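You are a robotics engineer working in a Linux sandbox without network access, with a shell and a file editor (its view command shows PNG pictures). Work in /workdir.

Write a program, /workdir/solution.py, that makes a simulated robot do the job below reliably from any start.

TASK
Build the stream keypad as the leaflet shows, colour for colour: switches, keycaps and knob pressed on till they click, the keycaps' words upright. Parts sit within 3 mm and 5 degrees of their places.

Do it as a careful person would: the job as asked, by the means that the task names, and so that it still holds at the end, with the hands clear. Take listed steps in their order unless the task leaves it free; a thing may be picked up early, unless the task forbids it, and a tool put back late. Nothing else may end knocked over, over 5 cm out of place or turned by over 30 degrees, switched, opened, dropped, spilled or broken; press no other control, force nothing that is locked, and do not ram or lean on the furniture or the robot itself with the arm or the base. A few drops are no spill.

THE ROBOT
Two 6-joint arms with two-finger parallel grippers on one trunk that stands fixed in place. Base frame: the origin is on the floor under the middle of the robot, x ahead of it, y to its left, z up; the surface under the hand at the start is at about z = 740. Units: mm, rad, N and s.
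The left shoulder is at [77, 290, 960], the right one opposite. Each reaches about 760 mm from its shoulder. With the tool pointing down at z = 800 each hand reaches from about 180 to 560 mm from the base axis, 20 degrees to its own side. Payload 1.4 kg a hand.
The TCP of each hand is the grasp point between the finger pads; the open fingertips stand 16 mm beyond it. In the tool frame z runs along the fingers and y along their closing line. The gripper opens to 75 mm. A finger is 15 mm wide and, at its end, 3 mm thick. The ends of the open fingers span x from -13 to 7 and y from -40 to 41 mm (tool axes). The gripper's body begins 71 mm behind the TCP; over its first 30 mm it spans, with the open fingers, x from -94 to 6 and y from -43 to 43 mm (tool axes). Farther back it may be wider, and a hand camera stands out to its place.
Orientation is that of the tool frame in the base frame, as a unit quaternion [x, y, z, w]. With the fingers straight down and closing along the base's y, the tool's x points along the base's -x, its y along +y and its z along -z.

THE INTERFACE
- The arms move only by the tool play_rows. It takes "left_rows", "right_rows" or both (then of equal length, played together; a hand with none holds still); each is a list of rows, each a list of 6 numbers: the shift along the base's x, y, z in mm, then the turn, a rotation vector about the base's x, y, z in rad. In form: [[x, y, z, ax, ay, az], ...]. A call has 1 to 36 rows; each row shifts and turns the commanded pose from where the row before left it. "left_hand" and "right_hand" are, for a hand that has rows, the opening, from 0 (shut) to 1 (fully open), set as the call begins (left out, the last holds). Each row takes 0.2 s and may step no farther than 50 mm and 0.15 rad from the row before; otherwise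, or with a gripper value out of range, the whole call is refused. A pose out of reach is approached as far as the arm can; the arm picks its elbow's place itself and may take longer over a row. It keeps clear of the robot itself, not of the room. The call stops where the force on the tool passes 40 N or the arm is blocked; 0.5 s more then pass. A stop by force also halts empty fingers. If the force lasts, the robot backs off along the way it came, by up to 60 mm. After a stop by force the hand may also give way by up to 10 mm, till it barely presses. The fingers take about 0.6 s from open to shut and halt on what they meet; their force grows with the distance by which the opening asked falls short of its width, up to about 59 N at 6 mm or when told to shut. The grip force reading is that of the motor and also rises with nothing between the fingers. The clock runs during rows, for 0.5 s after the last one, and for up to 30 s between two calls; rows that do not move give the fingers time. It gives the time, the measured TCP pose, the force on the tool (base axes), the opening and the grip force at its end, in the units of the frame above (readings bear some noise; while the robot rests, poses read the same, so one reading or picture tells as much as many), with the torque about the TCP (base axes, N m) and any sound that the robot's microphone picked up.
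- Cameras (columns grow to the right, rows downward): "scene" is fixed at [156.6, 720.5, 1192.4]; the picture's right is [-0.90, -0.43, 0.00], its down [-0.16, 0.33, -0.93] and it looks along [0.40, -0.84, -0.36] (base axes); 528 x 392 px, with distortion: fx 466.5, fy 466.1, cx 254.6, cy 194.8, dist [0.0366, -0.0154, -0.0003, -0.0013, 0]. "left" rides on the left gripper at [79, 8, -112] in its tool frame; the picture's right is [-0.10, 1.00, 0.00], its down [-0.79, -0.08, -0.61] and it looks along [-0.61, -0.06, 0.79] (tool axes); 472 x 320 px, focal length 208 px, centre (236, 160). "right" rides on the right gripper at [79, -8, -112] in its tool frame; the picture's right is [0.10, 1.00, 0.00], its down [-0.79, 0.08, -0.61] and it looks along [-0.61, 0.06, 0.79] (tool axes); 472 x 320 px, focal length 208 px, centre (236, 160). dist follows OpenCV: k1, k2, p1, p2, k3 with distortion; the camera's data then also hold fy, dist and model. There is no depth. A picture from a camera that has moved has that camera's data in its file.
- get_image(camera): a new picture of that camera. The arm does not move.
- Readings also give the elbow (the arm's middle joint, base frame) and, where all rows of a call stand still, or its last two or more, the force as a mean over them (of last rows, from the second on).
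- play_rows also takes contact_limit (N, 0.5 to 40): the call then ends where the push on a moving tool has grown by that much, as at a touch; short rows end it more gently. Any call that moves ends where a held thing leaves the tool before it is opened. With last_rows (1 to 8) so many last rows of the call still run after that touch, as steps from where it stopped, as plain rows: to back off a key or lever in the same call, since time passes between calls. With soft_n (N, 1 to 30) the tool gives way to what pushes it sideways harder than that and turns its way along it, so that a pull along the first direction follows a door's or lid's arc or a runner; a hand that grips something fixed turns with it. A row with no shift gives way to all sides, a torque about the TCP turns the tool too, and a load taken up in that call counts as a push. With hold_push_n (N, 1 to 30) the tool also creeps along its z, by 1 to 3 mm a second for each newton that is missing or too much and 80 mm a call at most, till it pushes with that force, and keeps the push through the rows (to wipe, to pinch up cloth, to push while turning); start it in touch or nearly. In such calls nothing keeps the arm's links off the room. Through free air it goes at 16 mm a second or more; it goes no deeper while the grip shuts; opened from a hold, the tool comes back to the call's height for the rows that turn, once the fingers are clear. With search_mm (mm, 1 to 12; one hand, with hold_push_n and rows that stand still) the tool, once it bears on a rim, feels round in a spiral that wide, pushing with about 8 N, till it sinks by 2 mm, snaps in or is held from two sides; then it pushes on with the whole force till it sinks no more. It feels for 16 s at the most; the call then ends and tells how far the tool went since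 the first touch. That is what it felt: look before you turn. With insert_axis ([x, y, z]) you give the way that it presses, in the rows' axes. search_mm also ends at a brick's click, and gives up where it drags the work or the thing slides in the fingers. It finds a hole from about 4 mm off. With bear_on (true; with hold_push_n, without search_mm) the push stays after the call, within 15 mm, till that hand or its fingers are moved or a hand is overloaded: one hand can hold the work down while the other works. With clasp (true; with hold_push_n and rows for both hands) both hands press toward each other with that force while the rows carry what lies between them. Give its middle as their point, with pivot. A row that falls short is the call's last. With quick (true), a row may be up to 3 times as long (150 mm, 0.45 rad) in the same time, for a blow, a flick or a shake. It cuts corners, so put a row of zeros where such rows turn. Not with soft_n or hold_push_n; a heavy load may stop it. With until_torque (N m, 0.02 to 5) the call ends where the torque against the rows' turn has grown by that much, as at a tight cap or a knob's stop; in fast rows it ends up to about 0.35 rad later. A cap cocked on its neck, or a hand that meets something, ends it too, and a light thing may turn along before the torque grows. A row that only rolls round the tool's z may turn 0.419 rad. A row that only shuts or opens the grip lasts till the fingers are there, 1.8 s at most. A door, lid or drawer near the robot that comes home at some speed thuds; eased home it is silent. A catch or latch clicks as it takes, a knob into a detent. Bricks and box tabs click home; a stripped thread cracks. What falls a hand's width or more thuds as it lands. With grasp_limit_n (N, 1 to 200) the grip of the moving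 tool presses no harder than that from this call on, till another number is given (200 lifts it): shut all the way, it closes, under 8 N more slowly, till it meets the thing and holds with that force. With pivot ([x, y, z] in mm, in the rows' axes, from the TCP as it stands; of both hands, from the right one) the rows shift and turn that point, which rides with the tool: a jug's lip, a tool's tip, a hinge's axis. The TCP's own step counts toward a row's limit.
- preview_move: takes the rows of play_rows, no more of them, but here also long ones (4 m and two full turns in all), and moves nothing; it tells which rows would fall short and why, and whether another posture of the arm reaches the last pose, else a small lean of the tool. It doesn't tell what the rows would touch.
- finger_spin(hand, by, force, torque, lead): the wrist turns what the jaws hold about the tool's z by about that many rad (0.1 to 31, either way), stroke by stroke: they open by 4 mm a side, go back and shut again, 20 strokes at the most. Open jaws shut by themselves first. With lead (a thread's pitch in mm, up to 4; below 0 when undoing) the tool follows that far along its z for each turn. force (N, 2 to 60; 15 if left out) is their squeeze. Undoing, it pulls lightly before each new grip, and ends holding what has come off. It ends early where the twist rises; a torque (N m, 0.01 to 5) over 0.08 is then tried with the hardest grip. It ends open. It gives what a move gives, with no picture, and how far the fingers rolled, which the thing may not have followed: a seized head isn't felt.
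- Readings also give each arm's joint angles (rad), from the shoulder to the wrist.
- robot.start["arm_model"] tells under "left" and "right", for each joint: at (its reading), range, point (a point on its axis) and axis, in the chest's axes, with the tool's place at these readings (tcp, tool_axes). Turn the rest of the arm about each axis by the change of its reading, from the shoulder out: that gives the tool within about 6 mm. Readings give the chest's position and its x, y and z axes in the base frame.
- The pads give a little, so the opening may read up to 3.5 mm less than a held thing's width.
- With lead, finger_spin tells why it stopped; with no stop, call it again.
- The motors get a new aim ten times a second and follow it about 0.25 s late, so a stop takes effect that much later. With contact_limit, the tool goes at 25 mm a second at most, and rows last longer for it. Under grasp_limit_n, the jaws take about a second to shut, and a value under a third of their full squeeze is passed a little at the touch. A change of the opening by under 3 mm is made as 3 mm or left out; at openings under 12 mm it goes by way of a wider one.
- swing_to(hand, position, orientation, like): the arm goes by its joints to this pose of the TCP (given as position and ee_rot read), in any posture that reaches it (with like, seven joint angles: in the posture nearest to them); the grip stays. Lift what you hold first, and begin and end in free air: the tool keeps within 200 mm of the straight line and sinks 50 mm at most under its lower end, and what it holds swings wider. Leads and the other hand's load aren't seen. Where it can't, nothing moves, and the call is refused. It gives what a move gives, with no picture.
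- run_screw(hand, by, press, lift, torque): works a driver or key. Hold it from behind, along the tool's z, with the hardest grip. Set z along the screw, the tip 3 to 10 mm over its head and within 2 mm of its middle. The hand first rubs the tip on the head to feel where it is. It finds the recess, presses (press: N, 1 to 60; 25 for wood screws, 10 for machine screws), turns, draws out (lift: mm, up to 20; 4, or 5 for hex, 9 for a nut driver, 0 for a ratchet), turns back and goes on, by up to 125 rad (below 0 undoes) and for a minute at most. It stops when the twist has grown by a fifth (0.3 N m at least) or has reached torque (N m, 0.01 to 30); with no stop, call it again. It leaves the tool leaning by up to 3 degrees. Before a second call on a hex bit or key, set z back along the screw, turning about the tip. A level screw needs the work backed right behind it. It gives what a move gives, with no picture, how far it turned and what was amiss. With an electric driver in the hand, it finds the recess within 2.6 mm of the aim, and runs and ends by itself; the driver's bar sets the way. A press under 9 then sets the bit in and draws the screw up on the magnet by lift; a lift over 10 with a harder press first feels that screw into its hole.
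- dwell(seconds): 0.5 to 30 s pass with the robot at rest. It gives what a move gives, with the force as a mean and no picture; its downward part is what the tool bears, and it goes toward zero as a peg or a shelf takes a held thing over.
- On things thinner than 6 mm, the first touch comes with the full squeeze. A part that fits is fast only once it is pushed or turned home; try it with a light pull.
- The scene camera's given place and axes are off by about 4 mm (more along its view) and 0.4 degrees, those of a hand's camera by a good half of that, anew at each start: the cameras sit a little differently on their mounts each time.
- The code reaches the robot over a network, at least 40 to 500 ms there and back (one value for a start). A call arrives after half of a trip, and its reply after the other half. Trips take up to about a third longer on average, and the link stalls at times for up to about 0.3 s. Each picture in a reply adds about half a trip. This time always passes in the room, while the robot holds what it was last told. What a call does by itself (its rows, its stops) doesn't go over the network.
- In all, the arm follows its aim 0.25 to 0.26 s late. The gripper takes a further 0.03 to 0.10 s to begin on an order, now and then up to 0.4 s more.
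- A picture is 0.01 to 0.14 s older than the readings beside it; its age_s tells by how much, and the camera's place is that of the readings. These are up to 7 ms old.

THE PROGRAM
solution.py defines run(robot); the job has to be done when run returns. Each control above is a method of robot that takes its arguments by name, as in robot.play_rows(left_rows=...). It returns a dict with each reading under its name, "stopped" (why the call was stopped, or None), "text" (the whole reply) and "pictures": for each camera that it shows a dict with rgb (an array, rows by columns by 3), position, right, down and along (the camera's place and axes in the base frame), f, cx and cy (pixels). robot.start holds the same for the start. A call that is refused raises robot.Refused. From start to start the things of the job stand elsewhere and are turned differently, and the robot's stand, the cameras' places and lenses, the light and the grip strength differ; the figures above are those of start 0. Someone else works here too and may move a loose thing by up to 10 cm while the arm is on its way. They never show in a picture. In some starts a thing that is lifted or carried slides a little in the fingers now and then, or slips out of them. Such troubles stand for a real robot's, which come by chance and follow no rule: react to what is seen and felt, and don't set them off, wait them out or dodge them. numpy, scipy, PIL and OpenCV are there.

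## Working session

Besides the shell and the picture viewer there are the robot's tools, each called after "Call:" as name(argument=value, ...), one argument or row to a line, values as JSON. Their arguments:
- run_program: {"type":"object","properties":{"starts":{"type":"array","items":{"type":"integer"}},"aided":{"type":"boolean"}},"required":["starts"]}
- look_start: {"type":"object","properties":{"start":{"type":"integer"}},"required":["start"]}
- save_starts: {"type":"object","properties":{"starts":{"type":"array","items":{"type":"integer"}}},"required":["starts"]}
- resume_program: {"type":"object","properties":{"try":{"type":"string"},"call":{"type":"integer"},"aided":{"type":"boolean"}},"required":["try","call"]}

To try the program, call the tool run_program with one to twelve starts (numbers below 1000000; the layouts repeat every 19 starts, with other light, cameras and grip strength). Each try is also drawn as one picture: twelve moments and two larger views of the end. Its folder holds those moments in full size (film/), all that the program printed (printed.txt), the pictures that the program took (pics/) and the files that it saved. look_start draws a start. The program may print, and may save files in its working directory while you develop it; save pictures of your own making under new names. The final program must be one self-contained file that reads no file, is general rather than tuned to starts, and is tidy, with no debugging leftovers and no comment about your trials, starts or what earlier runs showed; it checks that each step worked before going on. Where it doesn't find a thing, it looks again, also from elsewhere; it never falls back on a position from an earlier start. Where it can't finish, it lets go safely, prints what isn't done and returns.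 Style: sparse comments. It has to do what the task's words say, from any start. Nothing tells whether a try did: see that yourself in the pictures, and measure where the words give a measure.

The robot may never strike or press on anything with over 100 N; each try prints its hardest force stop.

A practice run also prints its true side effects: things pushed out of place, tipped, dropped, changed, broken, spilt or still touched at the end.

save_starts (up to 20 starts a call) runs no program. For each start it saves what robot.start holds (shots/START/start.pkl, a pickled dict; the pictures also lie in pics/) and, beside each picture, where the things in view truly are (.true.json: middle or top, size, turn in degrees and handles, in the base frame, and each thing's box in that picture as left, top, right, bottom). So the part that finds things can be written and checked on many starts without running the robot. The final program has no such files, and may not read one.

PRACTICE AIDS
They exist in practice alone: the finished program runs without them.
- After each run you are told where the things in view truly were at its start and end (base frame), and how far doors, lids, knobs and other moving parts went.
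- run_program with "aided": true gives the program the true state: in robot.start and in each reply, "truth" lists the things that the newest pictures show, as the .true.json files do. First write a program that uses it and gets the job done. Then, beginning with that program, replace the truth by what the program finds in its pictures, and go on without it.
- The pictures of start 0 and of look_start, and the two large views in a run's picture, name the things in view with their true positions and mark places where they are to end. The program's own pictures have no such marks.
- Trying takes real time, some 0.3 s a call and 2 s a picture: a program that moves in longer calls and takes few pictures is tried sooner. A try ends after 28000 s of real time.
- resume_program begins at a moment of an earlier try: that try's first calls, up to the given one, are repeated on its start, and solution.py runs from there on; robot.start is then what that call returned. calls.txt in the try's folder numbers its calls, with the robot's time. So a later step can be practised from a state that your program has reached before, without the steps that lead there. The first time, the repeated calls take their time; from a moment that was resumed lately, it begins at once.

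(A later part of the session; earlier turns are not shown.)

```bash
cd /workdir && cat src/flat.py src/solid.py src/word.py
```

```text
TABLE, MAT, RIM, CASE_TOP = 740.0, 749.0, 757.0, 769.1
ROW, PITCH, SHAFT = -17.5, 24.0, 88.0
PLATE, HOLE, RAILS = (86.0, 14.0, 5.0), 7.1, 757.0
SOCKETS, PINS = ROW + PITCH * (np.arange(6) - 2.5), (ROW - 78, ROW + 78)

BOARD_EDGES = np.vstack(
    [flipped(outline(0, -0.5, 268.2, 153, MAT, LIGHT, 10, trim=5, sigma=0.6))]
    + [edge((u, -148, MAT), (u, 148, MAT), LIGHT, 12, line=True) for u in range(-250, 251, 50)]
    + [edge((-262, v, MAT), (262, v, MAT), LIGHT, 12, line=True) for v in range(-100, 101, 50)])
CASE_OUTLINE = outline(0, 0, 108.9, 38.9, CASE_TOP, LIGHT, 6, trim=5, sigma=0.8)
CASE_EDGES = np.vstack([CASE_OUTLINE, outline(ROW, 0, 86.55, 16.4, CASE_TOP, GREEN, 4)]
                       + [outline(u, 0, 6.75, 6.75, CASE_TOP, LIGHT, 4, line=True) for u in SOCKETS])
PLATE_BOX = box(0, 0, *PLATE[:2], 0, PLATE[2])


def frame(place):
    return rot([0, 0, place[2]]), np.array([place[0], place[1], 0.0])


def facing(axes):
    """Of a thing's two like turns, the one whose y points away from the robot."""
    return axes @ rot(UP * np.pi * (axes[0, 1] < 0))


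def placed(points, place):
    R, t = frame(place)
    return np.asarray(points, float) @ R.T + t


def plate_edges(eye):
    """The plate's outline, which is vague where a side shows, and the rims that hide a hole's wall from eye."""
    (a, b, thick), out = PLATE, []
    corners = [(-a, -b), (a, -b), (a, b), (-a, b)]
    for i, near in enumerate((eye[1] < -b, eye[0] > a, eye[1] > b, eye[0] < -a)):
        z = thick * (0.5 if near else 1)
        out.append(edge((*corners[i], z), (*corners[i - 3], z), BRASS, 4, sigma=1.5 if near else 0.35)[1:-1])
    for u in SOCKETS - ROW:
        rim = flipped(outline(u, 0, HOLE, HOLE, thick, BRASS, 3, trim=2.5))
        near = [eye[1] < -HOLE, eye[0] > u + HOLE, eye[1] > HOLE, eye[0] < u - HOLE]
        out.append(rim[np.repeat(near, len(rim) // 4)])
    return np.vstack(out)


def seated_edges(eye):
    """The case with the plate on it, which hides the far edge of the circuit board."""
    side = np.sign(eye[1])
    near = edge((ROW + 84 * side, 16.4 * side, CASE_TOP), (ROW - 84 * side, 16.4 * side, CASE_TOP), GREEN, 4)
    seat = [ROW, 0, CASE_TOP]
    return np.vstack([CASE_OUTLINE, near, moved(plate_edges(eye - seat), np.eye(3), seat)])


def usable(edges, reach):
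    """Thin lines are sought only from close by, vague edges only from afar."""
    return edges[((edges[:, 7] == 0) | (reach < 4.5)) & ((edges[:, 8] < 1.2) | (reach > 2.5))]


def seek_rectangle(view, score, z, a, b, band, turns):
    """The best place for a level rectangle of half sides a and b that scores higher than its surround."""
    cell = 4.0 if a > 150 else 2.0
    x, y = np.meshgrid(np.arange(150, 900, cell), np.arange(-500, 600, cell))
    points = np.stack([x, y, np.full_like(x, z)], -1)
    pixels = view.pixel(points)
    known = (sample(view.gripper, pixels) == 0) & (pixels > 1).all(-1) & (pixels < view.size - 2).all(-1)
    level = sample(score.astype(np.float32), pixels) * known
    n = int((np.hypot(a, b) + band) / cell)
    dx, dy = np.meshgrid(*[np.arange(-n, n + 1) * cell] * 2)
    best = (-np.inf, None)
    for turn in turns:
        c, s = np.cos(turn), np.sin(turn)
        out = np.maximum(np.abs(c * dx + s * dy) - a, np.abs(c * dy - s * dx) - b)
        kernel = np.where(np.abs(out) < band, -np.sign(out), 0).astype(np.float32)
        reply = cv2.filter2D(level, -1, kernel / np.abs(kernel).sum(), borderType=cv2.BORDER_CONSTANT)
        k = np.unravel_index(reply.argmax(), reply.shape)
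        if reply[k] > best[0]:
            best = (float(reply[k]), np.array([x[k], y[k], turn]))
    return best


def register(belief, view, things, reaches, offset=0):
    """Corrects the belief by the edges in one picture. things(view) lists name, edges and mask for each thing.
    Gives, for each, how many samples were in view and how many of them fit."""
    arm, prior, info = view.arm, belief.mean.copy(), np.linalg.inv(belief.cov)
    own = slice(belief.slot[arm.name].start, belief.slot[arm.name + " play"].stop)
    belief.mean = prior + offset
    for reach in reaches:
        arm.place_camera(view)
        found = []
        for name, edges, hidden in things(view):
            edges = usable(edges, reach)
            sight = view.at - placed(edges[:, :3], belief[name])
            edges = edges[sight[:, 2] > 0.17 * np.linalg.norm(sight, axis=1)]
            found.append((name, edges, *find_edges(view, moved(edges, *frame(belief[name])), reach, hidden)))
        loose = max(1.0, reach / 2.5)
        for _ in range(4):
            rate = arm.place_camera(view)
            A, b, tally = info.copy(), info @ (belief.mean - prior), {}
            for name, edges, pixels, normal, weight, seen in found:
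                points = placed(edges[:, :3], belief[name])
                miss = ((view.pixel(points) - pixels) * normal).sum(1)
                g = pixel_rate(view, points, normal)
                J = np.zeros((len(g), len(prior)))
                J[:, own] = -np.c_[g, np.cross(points - view.p, g)] @ rate
                J[:, belief.slot[name]] = np.c_[g[:, :2], np.cross(points - frame(belief[name])[1], g)[:, 2]]
                w = 0.25 * weight / loose ** 2 / (1 + (miss / (0.7 * loose)) ** 2) ** 2
                A += J.T @ (J * w[:, None])
                b += J.T @ (w * miss)
                tally[name] = (int(seen.sum()), int(((np.abs(miss) < 0.8) & (weight > 0)).sum()))
            belief.mean = belief.mean - np.linalg.solve(A, b)
    arm.place_camera(view)
    view.found = found
    return tally, np.linalg.inv(A)


def fit_plate(view, p, R, sigma, hidden, reaches=(6, 4, 3, 2)):
    """The share of the plate's edges that fit one picture, and its pose in all six ways."""
    x, sigma = np.zeros(6), np.array(sigma, float)
    for reach in reaches:
        S = rot(x[3:]) @ R
        edges = usable(plate_edges((view.at - p - x[:3]) @ S), reach)
        pixels, normal, weight, seen = find_edges(view, moved(edges, S, p + x[:3]), reach, hidden)
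        loose = max(1.0, reach / 2.5)
        for _ in range(4):
            arms = edges[:, :3] @ (rot(x[3:]) @ R).T
            miss = ((view.pixel(arms + p + x[:3]) - pixels) * normal).sum(1)
            g = pixel_rate(view, arms + p + x[:3], normal)
            J = np.c_[g, np.cross(arms, g)]
            w = 0.25 * weight / loose ** 2 / (1 + (miss / (0.7 * loose)) ** 2) ** 2
            x -= np.linalg.solve(J.T @ (J * w[:, None]) + np.diag(sigma ** -2), J.T @ (w * miss) + x / sigma ** 2)
    return ((np.abs(miss) < 0.8) & (weight > 0)).sum() / (seen.sum() + 15), p + x[:3], rot(x[3:]) @ R


class Solid:
    """A stack of convex pieces about z, each given as rings of half width and height. The fingers take it down to
    low above its bottom; over the case its bottom meets its seat's rim at entry and clicks home at seat."""

    def __init__(self, name, sides, pieces, grey, rests, width, low, entry, seat):
        self.name, self.sides, self.width, self.low, self.entry, self.seat = name, sides, width, low, entry, seat
        turns = (np.arange(sides) + 0.5) * 2 * np.pi / sides
        corner = np.c_[np.cos(turns), np.sin(turns)] / (np.cos(np.pi / 4) if sides == 4 else 1)
        points, self.faces, self.span, self.grey, i = [], [], [], [], np.arange(sides)
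        for number, rings in enumerate(pieces):
            first, n = len(points), len(self.faces)
            points += [(*(c * half), z) for half, z in rings for c in corner]
            self.faces += [first + i[::-1], first + sides * (len(rings) - 1) + i]
            for ring in range(first, first + sides * (len(rings) - 1), sides):
                self.faces += [ring + np.array([k, (k + 1) % sides, (k + 1) % sides + sides, k + sides]) for k in i]
            self.span += [(rings[0][1] + rings[-1][1]) / 2] * (len(self.faces) - n)
            self.grey += [number in grey] * (len(self.faces) - n)
        self.word = len(self.faces) if name == "keycap" else None
        for column in (self.faces, self.span, self.grey) if self.word else ():
            column.append(column[1])
        self.points, self.span, self.grey = np.array(points), np.array(self.span), np.array(self.grey)
        self.rests = np.array(rests) * DEG
        a, b, c = (self.points[[f[k] for f in self.faces]] for k in range(3))
        self.normals = np.cross(b - a, c - b)
        self.normals /= np.linalg.norm(self.normals, axis=1, keepdims=True) + 1e-9
        self.levels = (self.normals * a).sum(1)
        self.half, self.height = max(half for rings in pieces for half, _ in rings), self.points[:, 2].max()
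        self.middle = UP * self.height / 2

    def showing(self, eye):
        """The faces that look toward eye, from the back to the front."""
        order = np.argsort(-np.abs(self.span - eye[2]), kind="stable")
        return order[(self.normals @ eye > self.levels)[order]]


SWITCH = Solid("switch", 4, [[(7, 0), (7, 4.8)], [(7.65, 4.8), (7.65, 5.6)], [(7.27, 5.6), (7.05, 11.6), (6.1, 12.3)],
                             [(3.4, 12.3), (3.4, 12.5)], [(1.3, 12.5), (1.3, 16.7)]], (0, 3), (0, 97), 14.2, 7.3, 5.0, 0.0)
KEYCAP = Solid("keycap", 4, [[(8.75, 0), (7.45, 11)]], (), (0, 97, 180), 16.8, 3.2, 16.5, 12.0)
KNOB = Solid("knob", 16, [[(11.3, 0), (11.3, 15.6), (10.4, 16.7)]], (), (0, 90, 180), 21.2, 6.0, 14.0, 2.0)
LEAFLET = ([(c, SWITCH, u) for c, u in zip(("red", "yellow", "blue", "green", "purple", "orange"), SOCKETS)]
           + [(c, KEYCAP, u) for c, u in zip(("white", "green", "orange", "red", "blue", "yellow"), SOCKETS)]
           + [("teal", KNOB, SHAFT)])
SEATS = {(colour, solid): u for colour, solid, u in LEAFLET}


HUES = {"red": 1, "orange": 21, "yellow": 45, "green": 135, "teal": 178, "blue": 221, "purple": 272}


def tinted(image, colour):
    """How clearly each pixel has one of the HUES, from 0 to 1."""
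    hue, saturation, value = cv2.split(cv2.cvtColor(image, cv2.COLOR_RGB2HSV))
    off = np.abs((hue[..., None] - np.float32(list(HUES.values())) + 180) % 360 - 180)
    own = (off.argmin(-1) == list(HUES).index(colour)) & (off.min(-1) < 28)
    return own * np.clip((value * (saturation - 0.24) - 2) / (0.14 * value + 2), 0, 1)


class Part:
    """A small part: p is the middle of its bottom, and a keycap's word stands upright along its y."""

    def __init__(self, colour, p):
        self.colour, self.p, self.R, self.solid, self.known = colour, np.array(p, float), np.eye(3), KNOB, False
        self.word, self.tries = np.zeros(4), 0

    def __str__(self):
        return "%s %s" % (self.colour, self.solid.name)

    def middle(self):
        return self.p + self.R @ self.solid.middle

    def points(self):
        return self.solid.points @ self.R.T + self.p


class Patch:
    """The piece of a picture round a part of some colour, with which drawings of a solid are compared."""
    FINE = 3

    def __init__(self, view, colour, middle, hidden, radius=15):
        pixels = view.pixel(middle + radius * np.r_[view.axes.T, -view.axes.T])
        self.low = np.floor(pixels.min(0) - 4).astype(int).clip(0, view.size - 8)
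        high = np.ceil(pixels.max(0) + 4).astype(int).clip(self.low + 8, view.size)
        window = np.s_[self.low[1]:high[1], self.low[0]:high[0]]
        self.view, self.image, self.free = view, view.image[window], (hidden[window] == 0).astype(np.float32)
        self.colour, self.white, self.scale = colour, colour == "white", view.f[0] / np.linalg.norm(middle - view.at)
        light = np.log(self.image.min(2) + 8)
        bright = np.clip((light - np.median(light) - 0.1) / 0.2, 0, 1)
        own = np.zeros_like(light) if self.white else tinted(self.image, colour) * self.free
        tint = np.einsum("yx,yxc->c", own, self.image) + 1e-3
        self.tint, self.plain = tint / tint.max(), self.free * (1 - cv2.dilate(own, None))
        if self.white:
            bright = cv2.morphologyEx(bright, cv2.MORPH_CLOSE, np.ones((5, 5)))
            gains = 0.3 * bright, 2 * bright - 1
        else:
            gains = 2 * own - 1, own + np.maximum(own, bright) - 1
        self.gains = (np.dstack(gains) * self.free[..., None]).astype(np.float32)

    def match(self, solid, p, R, reach):
        """The pixel shift at which the solid's sides and top best cover its colour, and the area that they explain."""
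        top = solid.normals @ R[2] > 0.6
        shades = np.c_[~solid.grey & ~top, ~solid.grey & top, top * 0, top * 0] * 255
        drawn, n = self.draw(solid, p, R, shades)[..., :2] / 255, int(reach * self.scale)
        score = cv2.matchTemplate(np.pad(self.gains, ((n, n), (n, n), (0, 0))), drawn, cv2.TM_CCORR)
        return np.array(cv2.minMaxLoc(score)[3]) - n, score.max() / self.scale ** 2

    def draw(self, solid, p, R, colours):
        h, w = self.free.shape
        canvas = np.zeros((h * self.FINE, w * self.FINE, 4), np.uint8)

        def project(points):
            pixels = self.view.pixel(points @ R.T + p) - self.low
            return np.round(((pixels + 0.5) * self.FINE - 0.5).clip(-2000, 2000) * 16).astype(np.int32)

        corners = project(solid.points)
        for k in solid.showing((self.view.at - p) @ R):
            for face in project(bars(self.colour)) if k == solid.word else [corners[solid.faces[k]]]:
                cv2.fillConvexPoly(canvas, face, colours[k].tolist(), shift=4)
        canvas = cv2.resize(canvas.astype(np.float32), (w, h), interpolation=cv2.INTER_AREA)
        return cv2.GaussianBlur(canvas, (5, 5), 0.7)

    def allowed(self, colours, grey, glossy):
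        """The nearest colours that faces can have: grey, or the part's tint with some glare."""
        light = colours.mean(1, keepdims=True)
        if self.white:
            return light + (colours - light).clip(-0.1 * light, 0.1 * light)
        chroma = self.tint - self.tint.mean()
        share = (colours @ chroma / (chroma @ chroma + 1e-6))[:, None]
        full = light / self.tint.mean()
        share = share.clip(full * np.where(grey | glossy, 0, 0.7)[:, None], full * np.where(grey, 0.15, 1.4)[:, None])
        return light + share * chroma

    def paint(self, solid, p, R, weight, spread):
        """Finds the colours of the faces and of the ground that best explain the picture."""
        faces = solid.showing((self.view.at - p) @ R)
        shares = []
        for k in range(0, len(faces), 4):
            colours = np.zeros((len(solid.faces), 4))
            colours[faces[k:k + 4], np.arange(len(faces[k:k + 4]))] = 255
            shares.append(self.draw(solid, p, R, colours) / 255)
        shares = np.concatenate(shares, 2)[..., :len(faces)]
        self.filled = shares.sum(2)
        outside = self.plain * (1 - self.filled).clip(0, 1) ** 12 + 1e-6
        stack = np.dstack([self.image * outside[..., None], outside])
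        stack = cv2.GaussianBlur(stack, (0, 0), spread) + 0.01 * cv2.blur(stack, (31, 31))
        self.ground = stack[..., :3] / stack[..., 3:]
        A, w = shares.reshape(-1, len(faces)), weight.reshape(-1, 1)
        rest = (self.image - (1 - self.filled[..., None]) * self.ground).reshape(-1, 3)
        mean = (w * self.filled.reshape(-1, 1) * rest).sum(0) / ((w.ravel() * self.filled.ravel() ** 2).sum() + 1e-6)
        best = np.linalg.solve(A.T @ (A * w) + 0.3 * np.eye(len(faces)), A.T @ (rest * w) + 0.3 * mean).clip(1, 255)
        self.colours = np.tile(np.r_[mean, 255], (len(solid.faces), 1))
        glossy = (solid.normals[faces] @ R[2] > 0.6) | (faces == solid.word)
        self.colours[faces, :3] = self.allowed(best, solid.grey[faces], glossy)

    def miss(self, solid, p, R):
        drawn = self.draw(solid, p, R, self.colours)
        return self.image - drawn[..., :3] - (1 - drawn[..., 3:] / 255) * self.ground


class Fit:
    """A solid that rests on a floor, fitted to patches. It moves along ways, each a shift and a turn of one
    standard deviation, and has a place of its own in each patch, within slack."""

    def __init__(self, patches, solid, middle, R, floor, ways, slack=4.0):
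        self.patches, self.solid, self.floor, self.axes, self.doubt = patches, solid, floor, R, 0
        self.first, self.weights = np.tile(middle, (len(patches), 1)), [patch.free for patch in patches]
        self.x, self.ways = np.zeros(len(ways) + 2 * len(patches)), np.zeros((len(patches), len(ways) + 2 * len(patches), 6))
        self.ways[:, :len(ways)] = ways
        for i in range(len(patches)):
            self.ways[i, len(ways) + 2 * i:][:2] = np.eye(6)[:2] * slack

    def pose(self, i, probe=0):
        d = self.x @ self.ways[i] + probe
        R = rot(d[3:]) @ self.axes
        p = self.first[i] + d[:3] - R @ self.solid.middle
        return np.r_[p[:2], self.floor - (self.solid.points @ R[2]).min()], R

    def align(self, reach):
        self.areas = []
        for i, patch in enumerate(self.patches):
            p, R = self.pose(i)
            shift, area = patch.match(self.solid, p, R, reach)
            middle = p + R @ self.solid.middle
            self.first[i] += patch.view.on_level(patch.view.pixel(middle) + shift, middle[2]) - middle
            self.areas.append(area)
        self.area = np.mean(self.areas)
        return self

    def read(self):
        """The word's scores for each quarter turn."""
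        if self.solid is not KEYCAP:
            return np.zeros(4)
        return sum(read_word(patch.view, patch.colour, *self.pose(i))[0] for i, patch in enumerate(self.patches))

    def turn_to_word(self):
        self.axes = self.axes @ rot(UP * self.read().argmax() * np.pi / 2)
        return self

    def refine(self, rounds):
        probes = np.diag([0.3, 0.3, 0.3, 0.04, 0.04, 0.04])
        for k in range(rounds + 1):
            A, b, self.cost, self.gain = np.eye(len(self.x)), self.x.copy(), 0, []
            for i, (patch, ways) in enumerate(zip(self.patches, self.ways)):
                patch.paint(self.solid, *self.pose(i), self.weights[i], 4.0 if k < rounds / 2 else 2.5)
                miss = patch.miss(self.solid, *self.pose(i))
                size, bare = ((d ** 2).sum(2) / (0.15 * patch.image.mean() + 6) ** 2 for d in (miss, patch.image - patch.ground))
                self.gain.append(float((patch.free * np.log((1 + bare) / (1 + size))).sum()) / patch.scale ** 2)
                self.weights[i] = patch.free / (1 + size / 3)
                self.cost += float((patch.free * np.log1p(size)).sum()) / patch.scale ** 2 / len(self.patches)
                if k < rounds:
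                    used = probes[np.abs(ways).max(0) > 0]
                    J = [(patch.miss(self.solid, *self.pose(i, e)) - patch.miss(self.solid, *self.pose(i, -e))).ravel()
                         / (2 * e.sum()) for e in used]
                    J = ways @ np.sign(used).T @ J / 25
                    Jw = J * np.repeat(self.weights[i].ravel(), 3)
                    A, b = A + Jw @ J.T, b + Jw @ miss.ravel() / 25
            if k < rounds:
                step = 1.4 * np.linalg.solve(A, b)
                self.x = self.x - step / max(1, np.linalg.norm(step @ self.ways * [1, 1, 1, 8, 8, 8], axis=1).max() / 1.5)
        self.poses = [self.pose(i) for i in range(len(self.patches))]
        self.p, self.R = np.mean([p for p, _ in self.poses], 0), self.poses[0][1]
        self.word = self.read()
        self.merit = self.align(0).area - 0.1 * self.cost - self.doubt + 80 * max(self.word[0] / len(self.patches) - 0.5, 0)
        return self


WORDS = {"white": "MIC", "green": "CAM", "orange": "GAME", "red": "LIVE", "blue": "CHAT", "yellow": "CLIP"}
BOW = [(61, 13), (53, 7), (38, 5), (21, 9), (12, 22), (11, 36), (12, 50), (21, 63), (38, 67), (53, 64), (61, 56)]
LETTERS = {"A": (72, [(8, 3), (36, 68), (64, 3)], [(20, 22), (52, 22)]),
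           "C": (72, BOW),
           "E": (67, [(58, 6), (14, 6), (14, 66), (56, 66)], [(14, 37), (53, 37)]),
           "G": (78, [(45, 32), (66, 32), (66, 14)] + BOW[1:]),
           "H": (72, [(14, 3), (14, 68)], [(58, 3), (58, 68)], [(14, 37), (58, 37)]),
           "I": (28, [(14, 3), (14, 68)]),
           "L": (61, [(14, 68), (14, 6), (54, 6)]),
           "M": (83, [(13, 3), (13, 67), (20, 67), (41, 5), (63, 67), (70, 67), (70, 3)]),
           "P": (67, [(14, 3), (14, 66), (44, 66), (55, 59), (55, 40), (44, 32), (14, 32)]),
           "T": (54, [(23, 3), (23, 66)], [(-1, 66), (48, 66)]),
           "V": (67, [(7, 68), (33, 3), (60, 68)])}
PALE, GRAIN, WORD_HEIGHT = ("green", "red", "blue"), 0.25, 11.4


@lru_cache(None)
def bars(colour):
    """The strokes of a keycap's word as rectangles on its top."""
    word, out = WORDS[colour], []
    width, half = sum(LETTERS[letter][0] for letter in word), 8 if colour in PALE else 6
    left = -width / 2
    for letter in word:
        for stroke in LETTERS[letter][1:]:
            stroke = np.array(stroke) + (left, -36)
            for a, b in zip(stroke, stroke[1:]):
                along = unit(b - a) * half
                side = along[::-1] * (-1, 1)
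                out.append([a - along / 2 - side, b + along / 2 - side, b + along / 2 + side, a - along / 2 + side])
        left += LETTERS[letter][0]
    return np.insert(np.array(out) * 12.9 / width, 2, WORD_HEIGHT, axis=2)


@lru_cache(None)
def lettering(colour):
    """The word as it is printed on a keycap, with a pixel for each GRAIN and its rows running up."""
    canvas = np.zeros((640, 640), np.uint8)
    for bar in bars(colour):
        cv2.fillConvexPoly(canvas, np.int32(bar[:, :2] * 10 / GRAIN + 320), 255)
    return cv2.resize(canvas.astype(np.float32), (64, 64), interpolation=cv2.INTER_AREA) * (1 if colour in PALE else -1)


def read_word(view, colour, p, R, reach=7):
    """How well the word fits a keycap's top for each quarter turn of the keycap, and at which shifts."""
    top, scores, shifts = p + R[:, 2] * WORD_HEIGHT, np.zeros(4), np.zeros((4, 3))
    grid = np.stack(np.meshgrid(*[(np.arange(-n - reach, n + reach) + 0.5) * GRAIN for n in (25, 12)]), -1)
    for turn in range(4) if unit(view.at - top) @ R[:, 2] > 0.3 else ():
        axes = (R @ rot(UP * turn * np.pi / 2))[:, :2].T
        pixels = view.pixel(top + grid @ axes)
        inner = pixels[reach:-reach, reach:-reach]
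        if sample(view.fingers, inner).any() or inner.min() < 0 or inner[..., 0].max() > view.size[0]:
            return scores * 0, shifts
        spread = np.exp(-((inner[4:21, 17:34] - inner[12, 25]) ** 2).sum(-1) / 0.8)
        pattern = cv2.filter2D(lettering(colour), -1, spread / spread.sum())[20:-20, 7:-7]
        _, fit, _, at = cv2.minMaxLoc(cv2.matchTemplate(sample(view.image, pixels).mean(2), pattern, cv2.TM_CCOEFF_NORMED))
        scores[turn], shifts[turn] = -np.log(1.02 - max(fit, 0) ** 2), (np.array(at) - reach) * GRAIN @ axes
    return scores, shifts
```

```bash
cd /workdir && cat src/bench.py src/plan.py
```

```text
class Bench:
    """The arms, and what is known of the board, the case, the plate and the parts."""
    SAFE = CASE_TOP + 45
    LOOKOUTS = ((440, 130, 940, -10, 22), (330, 230, 900, 0, -5), (400, 60, 880, -25, 5), (470, 230, 870, -40, 15),
                (240, 130, 880, -10, -5))

    def __init__(self, robot):
        self.robot, self.belief, self.sounds = robot, Belief(), []
        self.arms = [Arm(name, robot, self.belief, self.sounds) for name in ("left", "right")]
        self.plate, self.askew, self.seated = None, False, False
        self.loose, self.mounted = [], []

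    def clicked(self):
        heard = " ".join(self.sounds)
        return heard.rfind("snap") > heard.rfind("pop")

    def on_case(self, u, v=0.0, height=0.0):
        return placed([u, v, CASE_TOP + height], self.belief["case"]), frame(self.belief["case"])[0]

    def rim_hulls(self):
        sides = [(s * 271.5, 0, 3.5, 160) for s in (-1, 1)] + [(u, s * 156.5, 25, 3.5) for s in (-1, 1) for u in range(-250, 251, 50)]
        return [placed(box(*side, TABLE, RIM), self.belief["board"]) for side in sides]

    def case_hull(self):
        return [placed(box(0, 0, 110, 40, MAT, CASE_TOP), self.belief["case"])] if "case" in self.belief.slot else []

    def plate_hull(self):
        pose = self.on_case(ROW) if self.seated else self.plate
        return [PLATE_BOX @ pose[1].T + pose[0]] if pose else []

    def hulls(self, loose=True):
        """The corners of the parts that are loose or mounted."""
        out = [part.points() for part in self.loose if loose]
        for colour, solid in self.mounted:
            p, R = self.on_case(SEATS[colour, solid], 0, solid.seat)
            out.append(solid.points @ R.T + p)
        return out

    def things(self, view):
        hidden = view.gripper | cover(view, self.hulls(), 2)
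        out = [("board", BOARD_EDGES, hidden | cover(view, self.case_hull() + self.plate_hull(), 2))]
        if self.case_hull():
            R, t = frame(self.belief["case"])
            over = cover(view, self.plate_hull(), 2) if self.plate and self.plate[0][2] > RAILS + 3 else 0
            out.append(("case", seated_edges((view.at - t) @ R) if self.seated else CASE_EDGES, hidden | over))
        return out

    def fit(self, view, reaches=(5, 3, 2)):
        view.tally, self.belief.cov = register(self.belief, view, self.things, reaches)
        return view

    def best_fit(self, view, trials, reaches):
        """Fits from each pair of prior and offset, and keeps what explains most."""
        b, tried = self.belief, []
        for prior, offset in trials:
            b.mean = prior
            tally, cov = register(b, view, self.things, reaches, offset)
            tried.append((sum(2 * good - seen for seen, good in tally.values()), b.mean, cov, tally))
        _, b.mean, b.cov, view.tally = max(tried, key=lambda t: t[0])
        view.arm.place_camera(view)

    def fit_anew(self, view, tries=40, reaches=(26, 16, 10, 6, 4, 3, 2)):
        """Fits a picture that may be far off, from random draws of the belief."""
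        mean, root = self.belief.mean, np.linalg.cholesky(self.belief.cov)
        draws = np.random.default_rng(0).normal(size=(tries, len(mean))) @ root.T
        self.best_fit(view, [(mean, draw * min(k / 5, 1.5)) for k, draw in enumerate(draws)], reaches)

    def look(self, arm, reaches=(5, 3, 2)):
        b, view = self.belief, arm.look()
        before = b.mean.copy(), b.cov.copy()
        if not fitted(self.fit(view, reaches)):
            dbg("  refit", view.tally)
            b.mean, b.cov = before
            b.fade(arm.name + " play", 1, 2 * arm.PLAY)
            self.fit_anew(view, 10, (12, 8, 5, 3, 2))
            dbg("  refitted", view.tally)
            if not fitted(view):
                b.mean, b.cov = before
                arm.place_camera(view)
        dbg_note(self, view)
        return view

    def check_case(self, view):
        """Finds the case again if this picture shows that it has moved."""
        if not fitted(view, "case"):
            self.find_case(self.overview(self.on_case(0)[0] + 30 * UP, view.arm))
            raise Trouble("the case is no longer where it was")

    def nudged(self, size=1.0):
        """The case and the board may have slid a little."""
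        for name in ("case", "board"):
            self.belief.fade(name, 1, size * np.array([0.5, 0.5, 0.003]))

    def ground(self, points):
        """The height of what lies under these points: the table, the mat, the case or its plate."""
        def within(name, u, halves):
            R, t = frame(self.belief[name])
            return (np.abs(((points - t) @ R)[..., :2] - (u, 0)) < halves).all(-1)

        return np.select([within("case", ROW, PLATE[:2]) & self.seated, within("case", 0, (109, 39)), within("board", 0, (275, 160))],
                         [CASE_TOP + PLATE[2], CASE_TOP, MAT], TABLE)

    def blocks(self, skip=None):
        """All that stands above the table and the mat, as boxes: centres, axes and half sizes."""
        b, level = self.belief, []
        for s, pin in zip((-1, 1), PINS):
            level += [("board", s * 271.5, 0, 3.5, 160, TABLE, RIM), ("board", 0, s * 156.5, 275, 3.5, TABLE, RIM),
                      ("board", s * 48, 95, 2.5, 20, MAT, RAILS), ("case", pin, 0, 2.5, 2.5, MAT, CASE_TOP + 7)]
        level += [("case", 0, 0, 110, 40, MAT, CASE_TOP), ("case", SHAFT, 0, 3, 3, MAT, CASE_TOP + 14)]
        if self.seated:
            level.append(("case", ROW, 0, *PLATE[:2], MAT, CASE_TOP + PLATE[2]))
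        for colour, solid in self.mounted:
            top = CASE_TOP + solid.seat + min(solid.height, 12.3 if solid is SWITCH else 20)
            level.append(("case", SEATS[colour, solid], 0, solid.half - 0.5, solid.half - 0.5, MAT, top))
        out = [(placed([u, v, (low + high) / 2], b[name]), frame(b[name])[0], (du, dv, (high - low) / 2))
               for name, u, v, du, dv, low, high in level if name != skip]
        out += [(part.middle(), part.R, (part.solid.half, part.solid.half, part.solid.height / 2))
                for part in self.loose if part is not skip]
        if self.plate and skip != "plate":
            out.append((self.plate_hull()[0].mean(0), self.plate[1], (*PLATE[:2], PLATE[2] / 2)))
        return [np.array(column) for column in zip(*out)]

    def raised(self, arm, q, points):
        """The joints with the tool lifted from q as far as travel needs."""
        p, R = arm.model(q, np.zeros(3))[:2]
        rise = max(0, self.SAFE - p[2] - (points @ R[2]).min())
        while stand_gap(p + rise * UP, R) < 20:
            rise += 10
        p, R, _ = arm.kin.forward(q)
        return arm.kin.inverse(p + rise * UP, R, q)[0]

    def travel(self, arm, p, R, opening=None, alone=True):
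        """Goes up, across by the joints and down to a pose; slowly with a load."""
        other = self.arms[arm is self.arms[0]]
        if alone and not other.parked:
            self.park(other)
        if arm.adrift:
            arm.lift(20)
        points = np.vstack([gripper_points(75), arm.hold.points if arm.hold else np.zeros((0, 3))])
        pace, start, end = 18 if arm.hold else 45, arm.q, arm.joints(p, R, arm.seed(p))
        steps = int(np.abs(end - start).max() / 0.12) + 1
        path = [start]
        for q in [self.raised(arm, start + (end - start) * k / steps, points) for k in range(steps + 1)] + [end]:
            far = np.linalg.norm(arm.kin.forward(q)[0] - arm.kin.forward(path[-1])[0])
            n = int(np.ceil(max(far, np.abs(q - path[-1]).max() * 250) / pace - 0.02))
            path += list(np.linspace(path[-1], q, n + 1)[1:])
        arm.go(path + [end], opening=opening)

    def park(self, arm):
        self.travel(arm, np.array([260, arm.side * 380, 940.0]), tool_axes(0), alone=False)
        arm.parked = True

    def lookout(self, arm, x, y, z, yaw, lean):
        self.travel(arm, np.array([x, arm.side * y, z], float), tool_axes(arm.side * yaw * DEG, lean * DEG), 75)
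        return arm.look()

    def overview(self, point, arm=None):
        """Looks at the bench round a point."""
        arm = arm or min(self.arms, key=lambda arm: arm.radius(point))
        R = tool_axes(arm.bearing(point) / 2, np.clip((arm.radius(point) - 400) / 500, 0, 0.6))
        p = point - R @ [-0.33, 0, 0.94] * 230 - R @ arm.mount_at
        while stand_gap(p, R) < 20:
            p[0] += 10
        self.travel(arm, p, R, 75)
        return self.look(arm, (12, 8, 5, 3, 2))

    def calibrate(self):
        """Looks over the bench with each hand, and finds the cameras' places, the arms' errors and the flat things."""
        b, views = self.belief, []
        for arm in self.arms:
            own = [self.lookout(arm, *pose) for pose in self.LOOKOUTS]
            arm.fit_mount(own)
            views += own
        for i, view in enumerate(views):
            arm = view.arm
            arm.place_camera(view)
            b.reset(arm.name + " play", 0, arm.PLAY)
            if i == 0:
                self.find_board(view)
            if i % len(self.LOOKOUTS) == 0:
                self.fit_anew(view)
            else:
                self.fit(view, (12, 8, 5, 3, 2))
        nearer = views[0 if b["board"][1] > 0 else len(self.LOOKOUTS)]
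        self.fit(nearer)
        self.find_case(nearer)
        self.find_plate(nearer, [RAILS])
        for view in views:
            b.reset(view.arm.name + " play", 0, view.arm.PLAY)
            self.fit(view, (6, 4, 3, 2))
            dbg_note(self, view)
        self.find_plate(nearer, [RAILS])
        for arm in self.arms:
            b.reset(arm.name + " play", 0, arm.PLAY)
        return views

    def find_board(self, view):
        light = view.image.mean(2)
        table = np.percentile(light[:130], 80)
        dark = np.clip((0.75 * table - light) / (0.15 * table), -1, 1)
        _, place = seek_rectangle(view, dark, MAT, 268, 153, 30, np.arange(-110, -69, 2) * DEG)
        self.belief.reset("board", place, [40, 50, 0.1])

    def on_board(self, view, margin=-6):
        return cover(view, [placed(box(0, 0, 268 + margin, 156 + margin, MAT, CASE_TOP), self.belief["board"])]) > 0

    def find_case(self, view):
        b, inside, light = self.belief, self.on_board(view), view.image.mean(2)
        mat = np.median(light[inside & (view.gripper == 0)])
        pale = np.clip((view.image[..., 1] - 1.3 * mat) / (0.2 * mat), -1, 1) * inside
        _, (x, y, turn) = seek_rectangle(view, pale, CASE_TOP, 109, 39, 10, np.arange(0, 180, 2) * DEG)
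        trials = []
        for t, u in product((turn, turn - np.pi), (-7, 0, 7)):
            b.reset("case", (x + u * np.cos(t), y + u * np.sin(t), t), [8, 8, 0.06])
            trials.append((b.mean.copy(), 0))
        self.best_fit(view, trials, (6, 4, 3, 2))

    def plate_fit(self, view, p, R, shift, turn, askew):
        hidden = view.gripper | cover(view, self.hulls(), 2) | cover(view, self.case_hull() * int(p[2] < CASE_TOP - 8))
        return fit_plate(view, p, R, [shift, shift, *((3, 0.06, 0.06) if askew else (0.05, 0.001, 0.001)), turn], hidden)

    def find_plate(self, view, levels, margin=-6):
        """Seeks the plate lying level at these heights, and else aslant."""
        brass = np.clip((view.image @ MIXES[BRASS] - 45) / 15, -1, 1) * self.on_board(view, margin)
        brass, guesses = cv2.morphologyEx(brass.astype(np.float32), cv2.MORPH_CLOSE, np.ones((9, 9))), []
        for level in levels:
            _, place = seek_rectangle(view, brass, level + 4, *PLATE[:2], 12, np.arange(-180, 0, 3) * DEG)
            guesses += [(placed([u, 0, level], place), frame(place)[0]) for u in range(-32, 33, 8)]
        fits = [(*self.plate_fit(view, *guess, 8, 0.06, askew), askew) for guess in guesses for askew in {False, len(levels) > 1}]
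        share, p, R, self.askew = max(fits, key=lambda fit: fit[0] - 0.12 * fit[3])
        self.plate = (p, R) if share > 0.4 else None
        dbg("find plate %.2f" % share, p, rotvec(R) / DEG, self.askew, tr(self, "switch plate"))

    def seek_plate(self, near):
        """Looks for the plate from several places."""
        for shift, arm in product(([0, 0, 0], [-50, 70, 0], [-50, -70, 0]), sorted(self.arms, key=lambda arm: arm.radius(near))):
            if not self.plate:
                self.find_plate(self.overview(near + shift, arm), (TABLE, MAT, RAILS, CASE_TOP, CASE_TOP + 6), 40)
        if not self.plate:
            raise Trouble("the plate is not to be seen")

    def track_plate(self, view):
        share, p, R = self.plate_fit(view, *self.plate, 3, 0.03, self.askew)
        dbg("  plate %.2f" % share, p - self.plate[0], rotvec(R @ self.plate[1].T) / DEG, view.tally)
        self.plate = (p, R) if share > 0.3 else None
        if not self.plate:
            raise Trouble("the plate is no longer where it was")


def fitted(view, *names):
    """Whether the edges in view, of these things or of all, lie where they should."""
    seen, good = np.sum([view.tally[name] for name in names or view.tally], 0)
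    return good >= 0.5 * seen - 10


def gap(points, blocks):
    """The least distance from the points to the boxes; below 0 inside."""
    centres, axes, halves = blocks
    out = np.abs((points - centres[:, None]) @ axes) - halves[:, None]
    return (np.linalg.norm(np.maximum(out, 0), axis=2) + np.minimum(out.max(2), 0)).min()


class Planner:
    """Chooses arms, grips and resting places by their clearance and by how easily the arms reach them."""
    LEANS = np.array([-30, -20, -10, 0, 9, 17, 25, 33, 41, 49]) * DEG
    VARIANTS = sorted((0.12 * abs(shift) + 0.25 * rise + 0.15 * (10 - spare), shift, rise, spare)
                      for shift in (0, -2, 2, -4, 4, -6) for rise in (0, 1.5, 3) for spare in (10, 7, 5))

    def __init__(self, bench):
        self.bench, self.reserved, self.chance = bench, [], np.random.default_rng(0)

    def crowding(self, p, R, opening, blocks, wanted=4.0):
        points = gripper_points(round(opening)) @ R.T + p
        low = (points[:, 2] - self.bench.ground(points)).min()
        return 0.15 * max(wanted - gap(points, blocks), 0) ** 2 + 3 * max(1.7 - low, 0) ** 2

    def holds(self, part):
        """The ways to take a part, each with its cost, its opening and the tool's slant against the part's axis."""
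        solid, blocks = part.solid, self.bench.blocks(part)
        for turn in range(solid.sides):
            own = part.R @ rot(UP * turn * 2 * np.pi / solid.sides)
            across = own[:, 1]
            down = unit(across * across[2] - UP)
            for lean in self.LEANS if abs(across[2]) < 0.6 else ():
                R = np.c_[np.cross(across, down), across, down] @ rot([0, -lean, 0])
                slant, best = np.arctan2(R[:, 2] @ own[:, 0], -R[:, 2] @ own[:, 2]), (9, None, None)
                for cost, shift, rise, spare in self.VARIANTS:
                    if cost >= best[0]:
                        break
                    tip = [np.clip(4.5 * slant, -2, 2) + shift, 0, solid.low + 5.9 * np.sin(min(abs(slant), 0.5)) + rise]
                    p, opening = part.p + own @ tip - R[:, 2] * TIP, 2 * solid.half + spare
                    cost += self.crowding(p, R, opening, blocks) + 2 * across[2] ** 2
                    best = min(best, (cost, p, opening), key=lambda option: option[0])
                if best[1] is not None:
                    yield best[0], Hold((best[1], R), part.p, part.R, solid.points), best[2], slant

    def fitting(self, arm, part, hold):
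        """The cost of mounting a part straight from this hold, and the part's turn on the case."""
        solid, best = part.solid, (np.inf, None)
        seat, axes = self.bench.on_case(SEATS[part.colour, solid], 0, solid.seat)
        for turn in np.arange(1 if solid is KEYCAP else solid.sides) * 2 * np.pi / solid.sides:
            p, R = hold.tool(seat, axes @ rot(UP * turn))
            if R[1, 1] > 0.7 and R[2, 2] < -0.75 and R[0, 2] > -0.1:
                cost = arm.effort(p, R) + max(arm.radius(seat) - 470, 0) / 90 + abs(R[0, 2] - 0.3)
                best = min(best, (cost, turn), key=lambda option: option[0])
        return best

    def spots(self, part, fitter):
        """Free places to put a part down, with their costs."""
        blocks, out = self.bench.blocks(part), []
        for x, y in product(range(280, 600, 20), range(-320, 321, 20)):
            spot = np.array([x, y, 0.0])
            spot[2] = self.bench.ground(spot)
            room = min(gap(spot[None] + 3 * UP, group) for group in [blocks] + self.reserved)
            if room > 28:
                out.append((abs(fitter.radius(spot) - 390) / 120 + max(335 - x, 0) / 20 + max(45 - room, 0) / 20
                            + np.linalg.norm(spot - part.p) / 400, spot))
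        return sorted(out, key=lambda option: option[0])[:90]

    def resting(self, arm, part, hold):
        """The cost and the tool's pose for putting a held part down so that it can best be taken again."""
        seat, axes = self.bench.on_case(SEATS[part.colour, part.solid])
        fitter, tries = min(self.bench.arms, key=lambda other: other.radius(seat)), []
        for lean, (price, spot) in product(self.LEANS, self.spots(part, fitter)):
            own = tool_axes(0, lean) @ hold.R
            tilt = np.arccos(np.clip(own[2, 2], -1, 1))
            if tilt < 35 * DEG:
                price, ahead = price + tilt / 0.4, heading(own[:, 1] * np.sign(axes[0, 1]))
            elif abs(tilt - 90 * DEG) < 20 * DEG:
                price, ahead = price + 5 + abs(own[2, 2]) * 2, heading(-own[:, 2])
            else:
                continue
            for turn in np.arange(-105, 106, 15) * DEG if arm.radius(spot) < 500 + 250 * lean else ():
                yaw = arm.bearing(spot) + turn
                off = abs(wrap(yaw + ahead - fitter.bearing(spot))) * (part.solid is KEYCAP or tilt > 1)
                tries.append((price + 0.15 * abs(turn) + 0.3 * off + 2 * max(off - 0.7, 0), spot, yaw, lean))
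        blocks, best = self.bench.blocks(part), (np.inf, None)
        for cost, spot, yaw, lean in sorted(tries, key=lambda option: option[0])[:500]:
            if cost > best[0] - 0.3:
                break
            R = tool_axes(yaw, lean)
            points = hold.points @ R.T
            p = spot - [*points.mean(0)[:2], points[:, 2].min()]
            cost += self.crowding(p, R, 2 * part.solid.half + 8, blocks)
            if cost < best[0]:
                best = min(best, (cost + arm.effort(p, R), (p, R)), key=lambda option: option[0])
        return best

    def taking(self, part, direct):
        """The arm, hold and opening for a part, and whether it can go straight onto the case from there."""
        straight, by_rest = [], []
        for cost, hold, opening, slant in self.holds(part):
            left = max(slant - 45 * DEG, -25 * DEG - slant, 0)
            backward = part.solid is KEYCAP and hold.R[0, 1] * self.bench.on_case(0)[1][0, 1] > 0.5
            for arm in self.bench.arms:
                total = cost + arm.effort(*hold.tool(part.p, part.R)) + min(part.tries, 4) * self.chance.uniform(0, 0.5)
                if total < np.inf:
                    fitting = self.fitting(arm, part, hold)[0] if direct else np.inf
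                    straight.append((total + fitting, arm, hold, opening, True))
                    hint = min(left / 0.4, 5) + backward + 0.5 * abs(np.clip(slant, -0.5, 0.8) - 0.3)
                    by_rest.append((total + hint, total, arm, hold, opening))
        options = [option for option in straight if option[0] < np.inf]
        if min((option[0] for option in options), default=np.inf) > 2.5:
            for _, total, arm, hold, opening in sorted(by_rest, key=lambda option: option[0])[:6]:
                options.append((total + 2.5 + self.resting(arm, part, hold)[0], arm, hold, opening, False))
        best = min(options, key=lambda option: option[0], default=[np.inf])
        if best[0] == np.inf:
            raise Trouble("no grip reaches the %s %s" % (part.colour, part.solid.name))
        dbg("plan", part.colour, part.solid.name, "cost %.1f" % best[0], best[1].name, "direct" if best[4] else "via rest", "opening", best[3], "hold", best[2].p, "tool z", best[2].tool(part.p, part.R)[1][:, 2], "yaw %.0f" % (heading(best[2].tool(part.p, part.R)[1][:, 1]) / DEG - 90))
        return best[1:]

    def pressing(self, top):
        """The arm and pose for pushing down on a point with the fingertips."""
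        options = []
        for arm, turn, lean in product(self.bench.arms, (0, -np.pi / 2, np.pi / 2), np.arange(0, 36, 5) * DEG):
            R = tool_axes(wrap(2 * self.bench.belief["case"][2] + np.pi) / 2 + turn, lean)
            p = top - R @ [min(30 * lean, 5.9), 0, TIP]
            cost = arm.effort(p, R) + arm.radius(top) / 100 + 2 * lean + 0.3 * abs(turn) + 0.3 * arm.parked
            options.append((cost + self.chance.uniform(0, 0.2), arm, p, R))
        return min(options, key=lambda option: option[0])[1:]

    def post_grip(self, arm, goal):
        """How an arm best takes the shaft or a pin on its side of the case, to draw the case to the goal."""
        bench, options = self.bench, []
        centre, axes = bench.on_case(0)
        blocks = bench.blocks("case")
        for u, lean, turn in product((*PINS, SHAFT), np.arange(15, 53, 3) * DEG, (0, -0.2)):
            post = bench.on_case(u, 0, 4 if u == SHAFT else 2.3)[0]
            if (post - centre)[1] * arm.side > 0:
                yaw = arm.bearing(post) * (1 + turn)
                R = tool_axes(yaw, lean)
                p = post - rot(UP * yaw) @ [np.clip(4 * (0.8 - lean), 0, 2), 0, 0] - R @ [5.9, 0, TIP]
                hold = Hold((p, R), centre, axes, box(0, 0, 1, 1, 0, 1))
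                ends = (p, R), hold.tool(frame(goal)[1] + CASE_TOP * UP, frame(goal)[0])
                options.append((sum(arm.effort(*end) + self.crowding(*end, 24, blocks) for end in ends)
                                + lean - 0.3 * (u == SHAFT), hold))
        cost, hold = min(options, key=lambda option: option[0])
        dbg("post grip", arm.name, "cost %.1f" % cost, hold.tool(centre, axes)[0], "lean %.0f" % (np.arccos(-hold.R[2, 2]) / DEG))
        if cost == np.inf:
            raise Trouble("the %s arm does not reach the case" % arm.name)
        return hold

    def plate_grip(self, p, axes):
        """The arm, hold and opening for the plate at this pose, and whether that is its middle web."""
        bench, options = self.bench, []
        seat, seat_axes = bench.on_case(ROW)
        seat_axes = facing(seat_axes)
        blocks, depth = bench.blocks("plate"), 4.3
        for arm, u, lean in product(bench.arms, (0, -76.5, 76.5), np.arange(26, 54, 3) * DEG):
            R = axes @ tool_axes(np.pi / 2, lean)
            corner = p + axes @ [u, depth * (np.tan(lean) - 1 / np.tan(lean)) / 2, PLATE[2] - depth]
            tool = corner - R @ [5.9, 0, TIP], R
            hold = Hold(tool, p, axes, PLATE_BOX)
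            cost = arm.effort(*tool) + lean + 8 * max(lean - 44 * DEG, 0) + 0.15 * max(-gap(gripper_points(30) @ R.T + tool[0] + 3 * UP, blocks), 0) ** 2
            cost += 3 if u else arm.effort(*hold.tool(seat, seat_axes)) + 20 * max(lean - 38 * DEG, 0)
            options.append((cost, arm, hold, 31 if u else 21, u == 0))
        best = min(options, key=lambda option: option[0])
        dbg("plate grip", best[1].name, "cost %.1f" % best[0], best[4], "lean %.0f" % (np.arccos(-best[2].R[2, 2]) / DEG))
        if best[0] == np.inf:
            raise Trouble("no arm reaches the plate")
        return best[1:]

    def viewpoint(self, point, views):
        """The arm and pose from which to see a point from close by, and from another side than in these views."""
        blocks, options = self.bench.blocks(), []
        for arm, turn, lean in product(self.bench.arms, np.arange(-80, 81, 20) * DEG, np.array((0, 10, 20, 30, 40, 49)) * DEG):
            R = tool_axes(arm.bearing(point) + turn, lean)
            sight, points = R @ [-0.21, 0, 0.978], gripper_points(60) @ R.T
            eye = R @ arm.mount_at
            distance = (eye[2] - points[:, 2].min() + 18) / -sight[2]
            while gap(points + point - sight * distance - eye, blocks) < 12 or stand_gap(point - sight * distance - eye, R) < 10:
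                distance += 5
            cost = distance / -sight[2] / 40 + 1.5 * abs(lean - 0.35) + 0.2 * abs(turn) + 0.5 * arm.parked
            cost += max(-arm.side * point[1], 0) / 100
            cost += sum(3 * max(0.55 - np.linalg.norm(sight - unit(point - view.at)), 0) for view in views)
            options.append((cost, arm, point - sight * distance - eye, R))
        best = (np.inf,)
        for cost, arm, p, R in sorted(options, key=lambda option: option[0]):
            if cost < best[0]:
                best = min(best, (cost + arm.effort(p, R), arm, p, R), key=lambda option: option[0])
        if best[0] == np.inf:
            raise Trouble("no camera gets near %s" % np.round(point))
        return best[1:]
```

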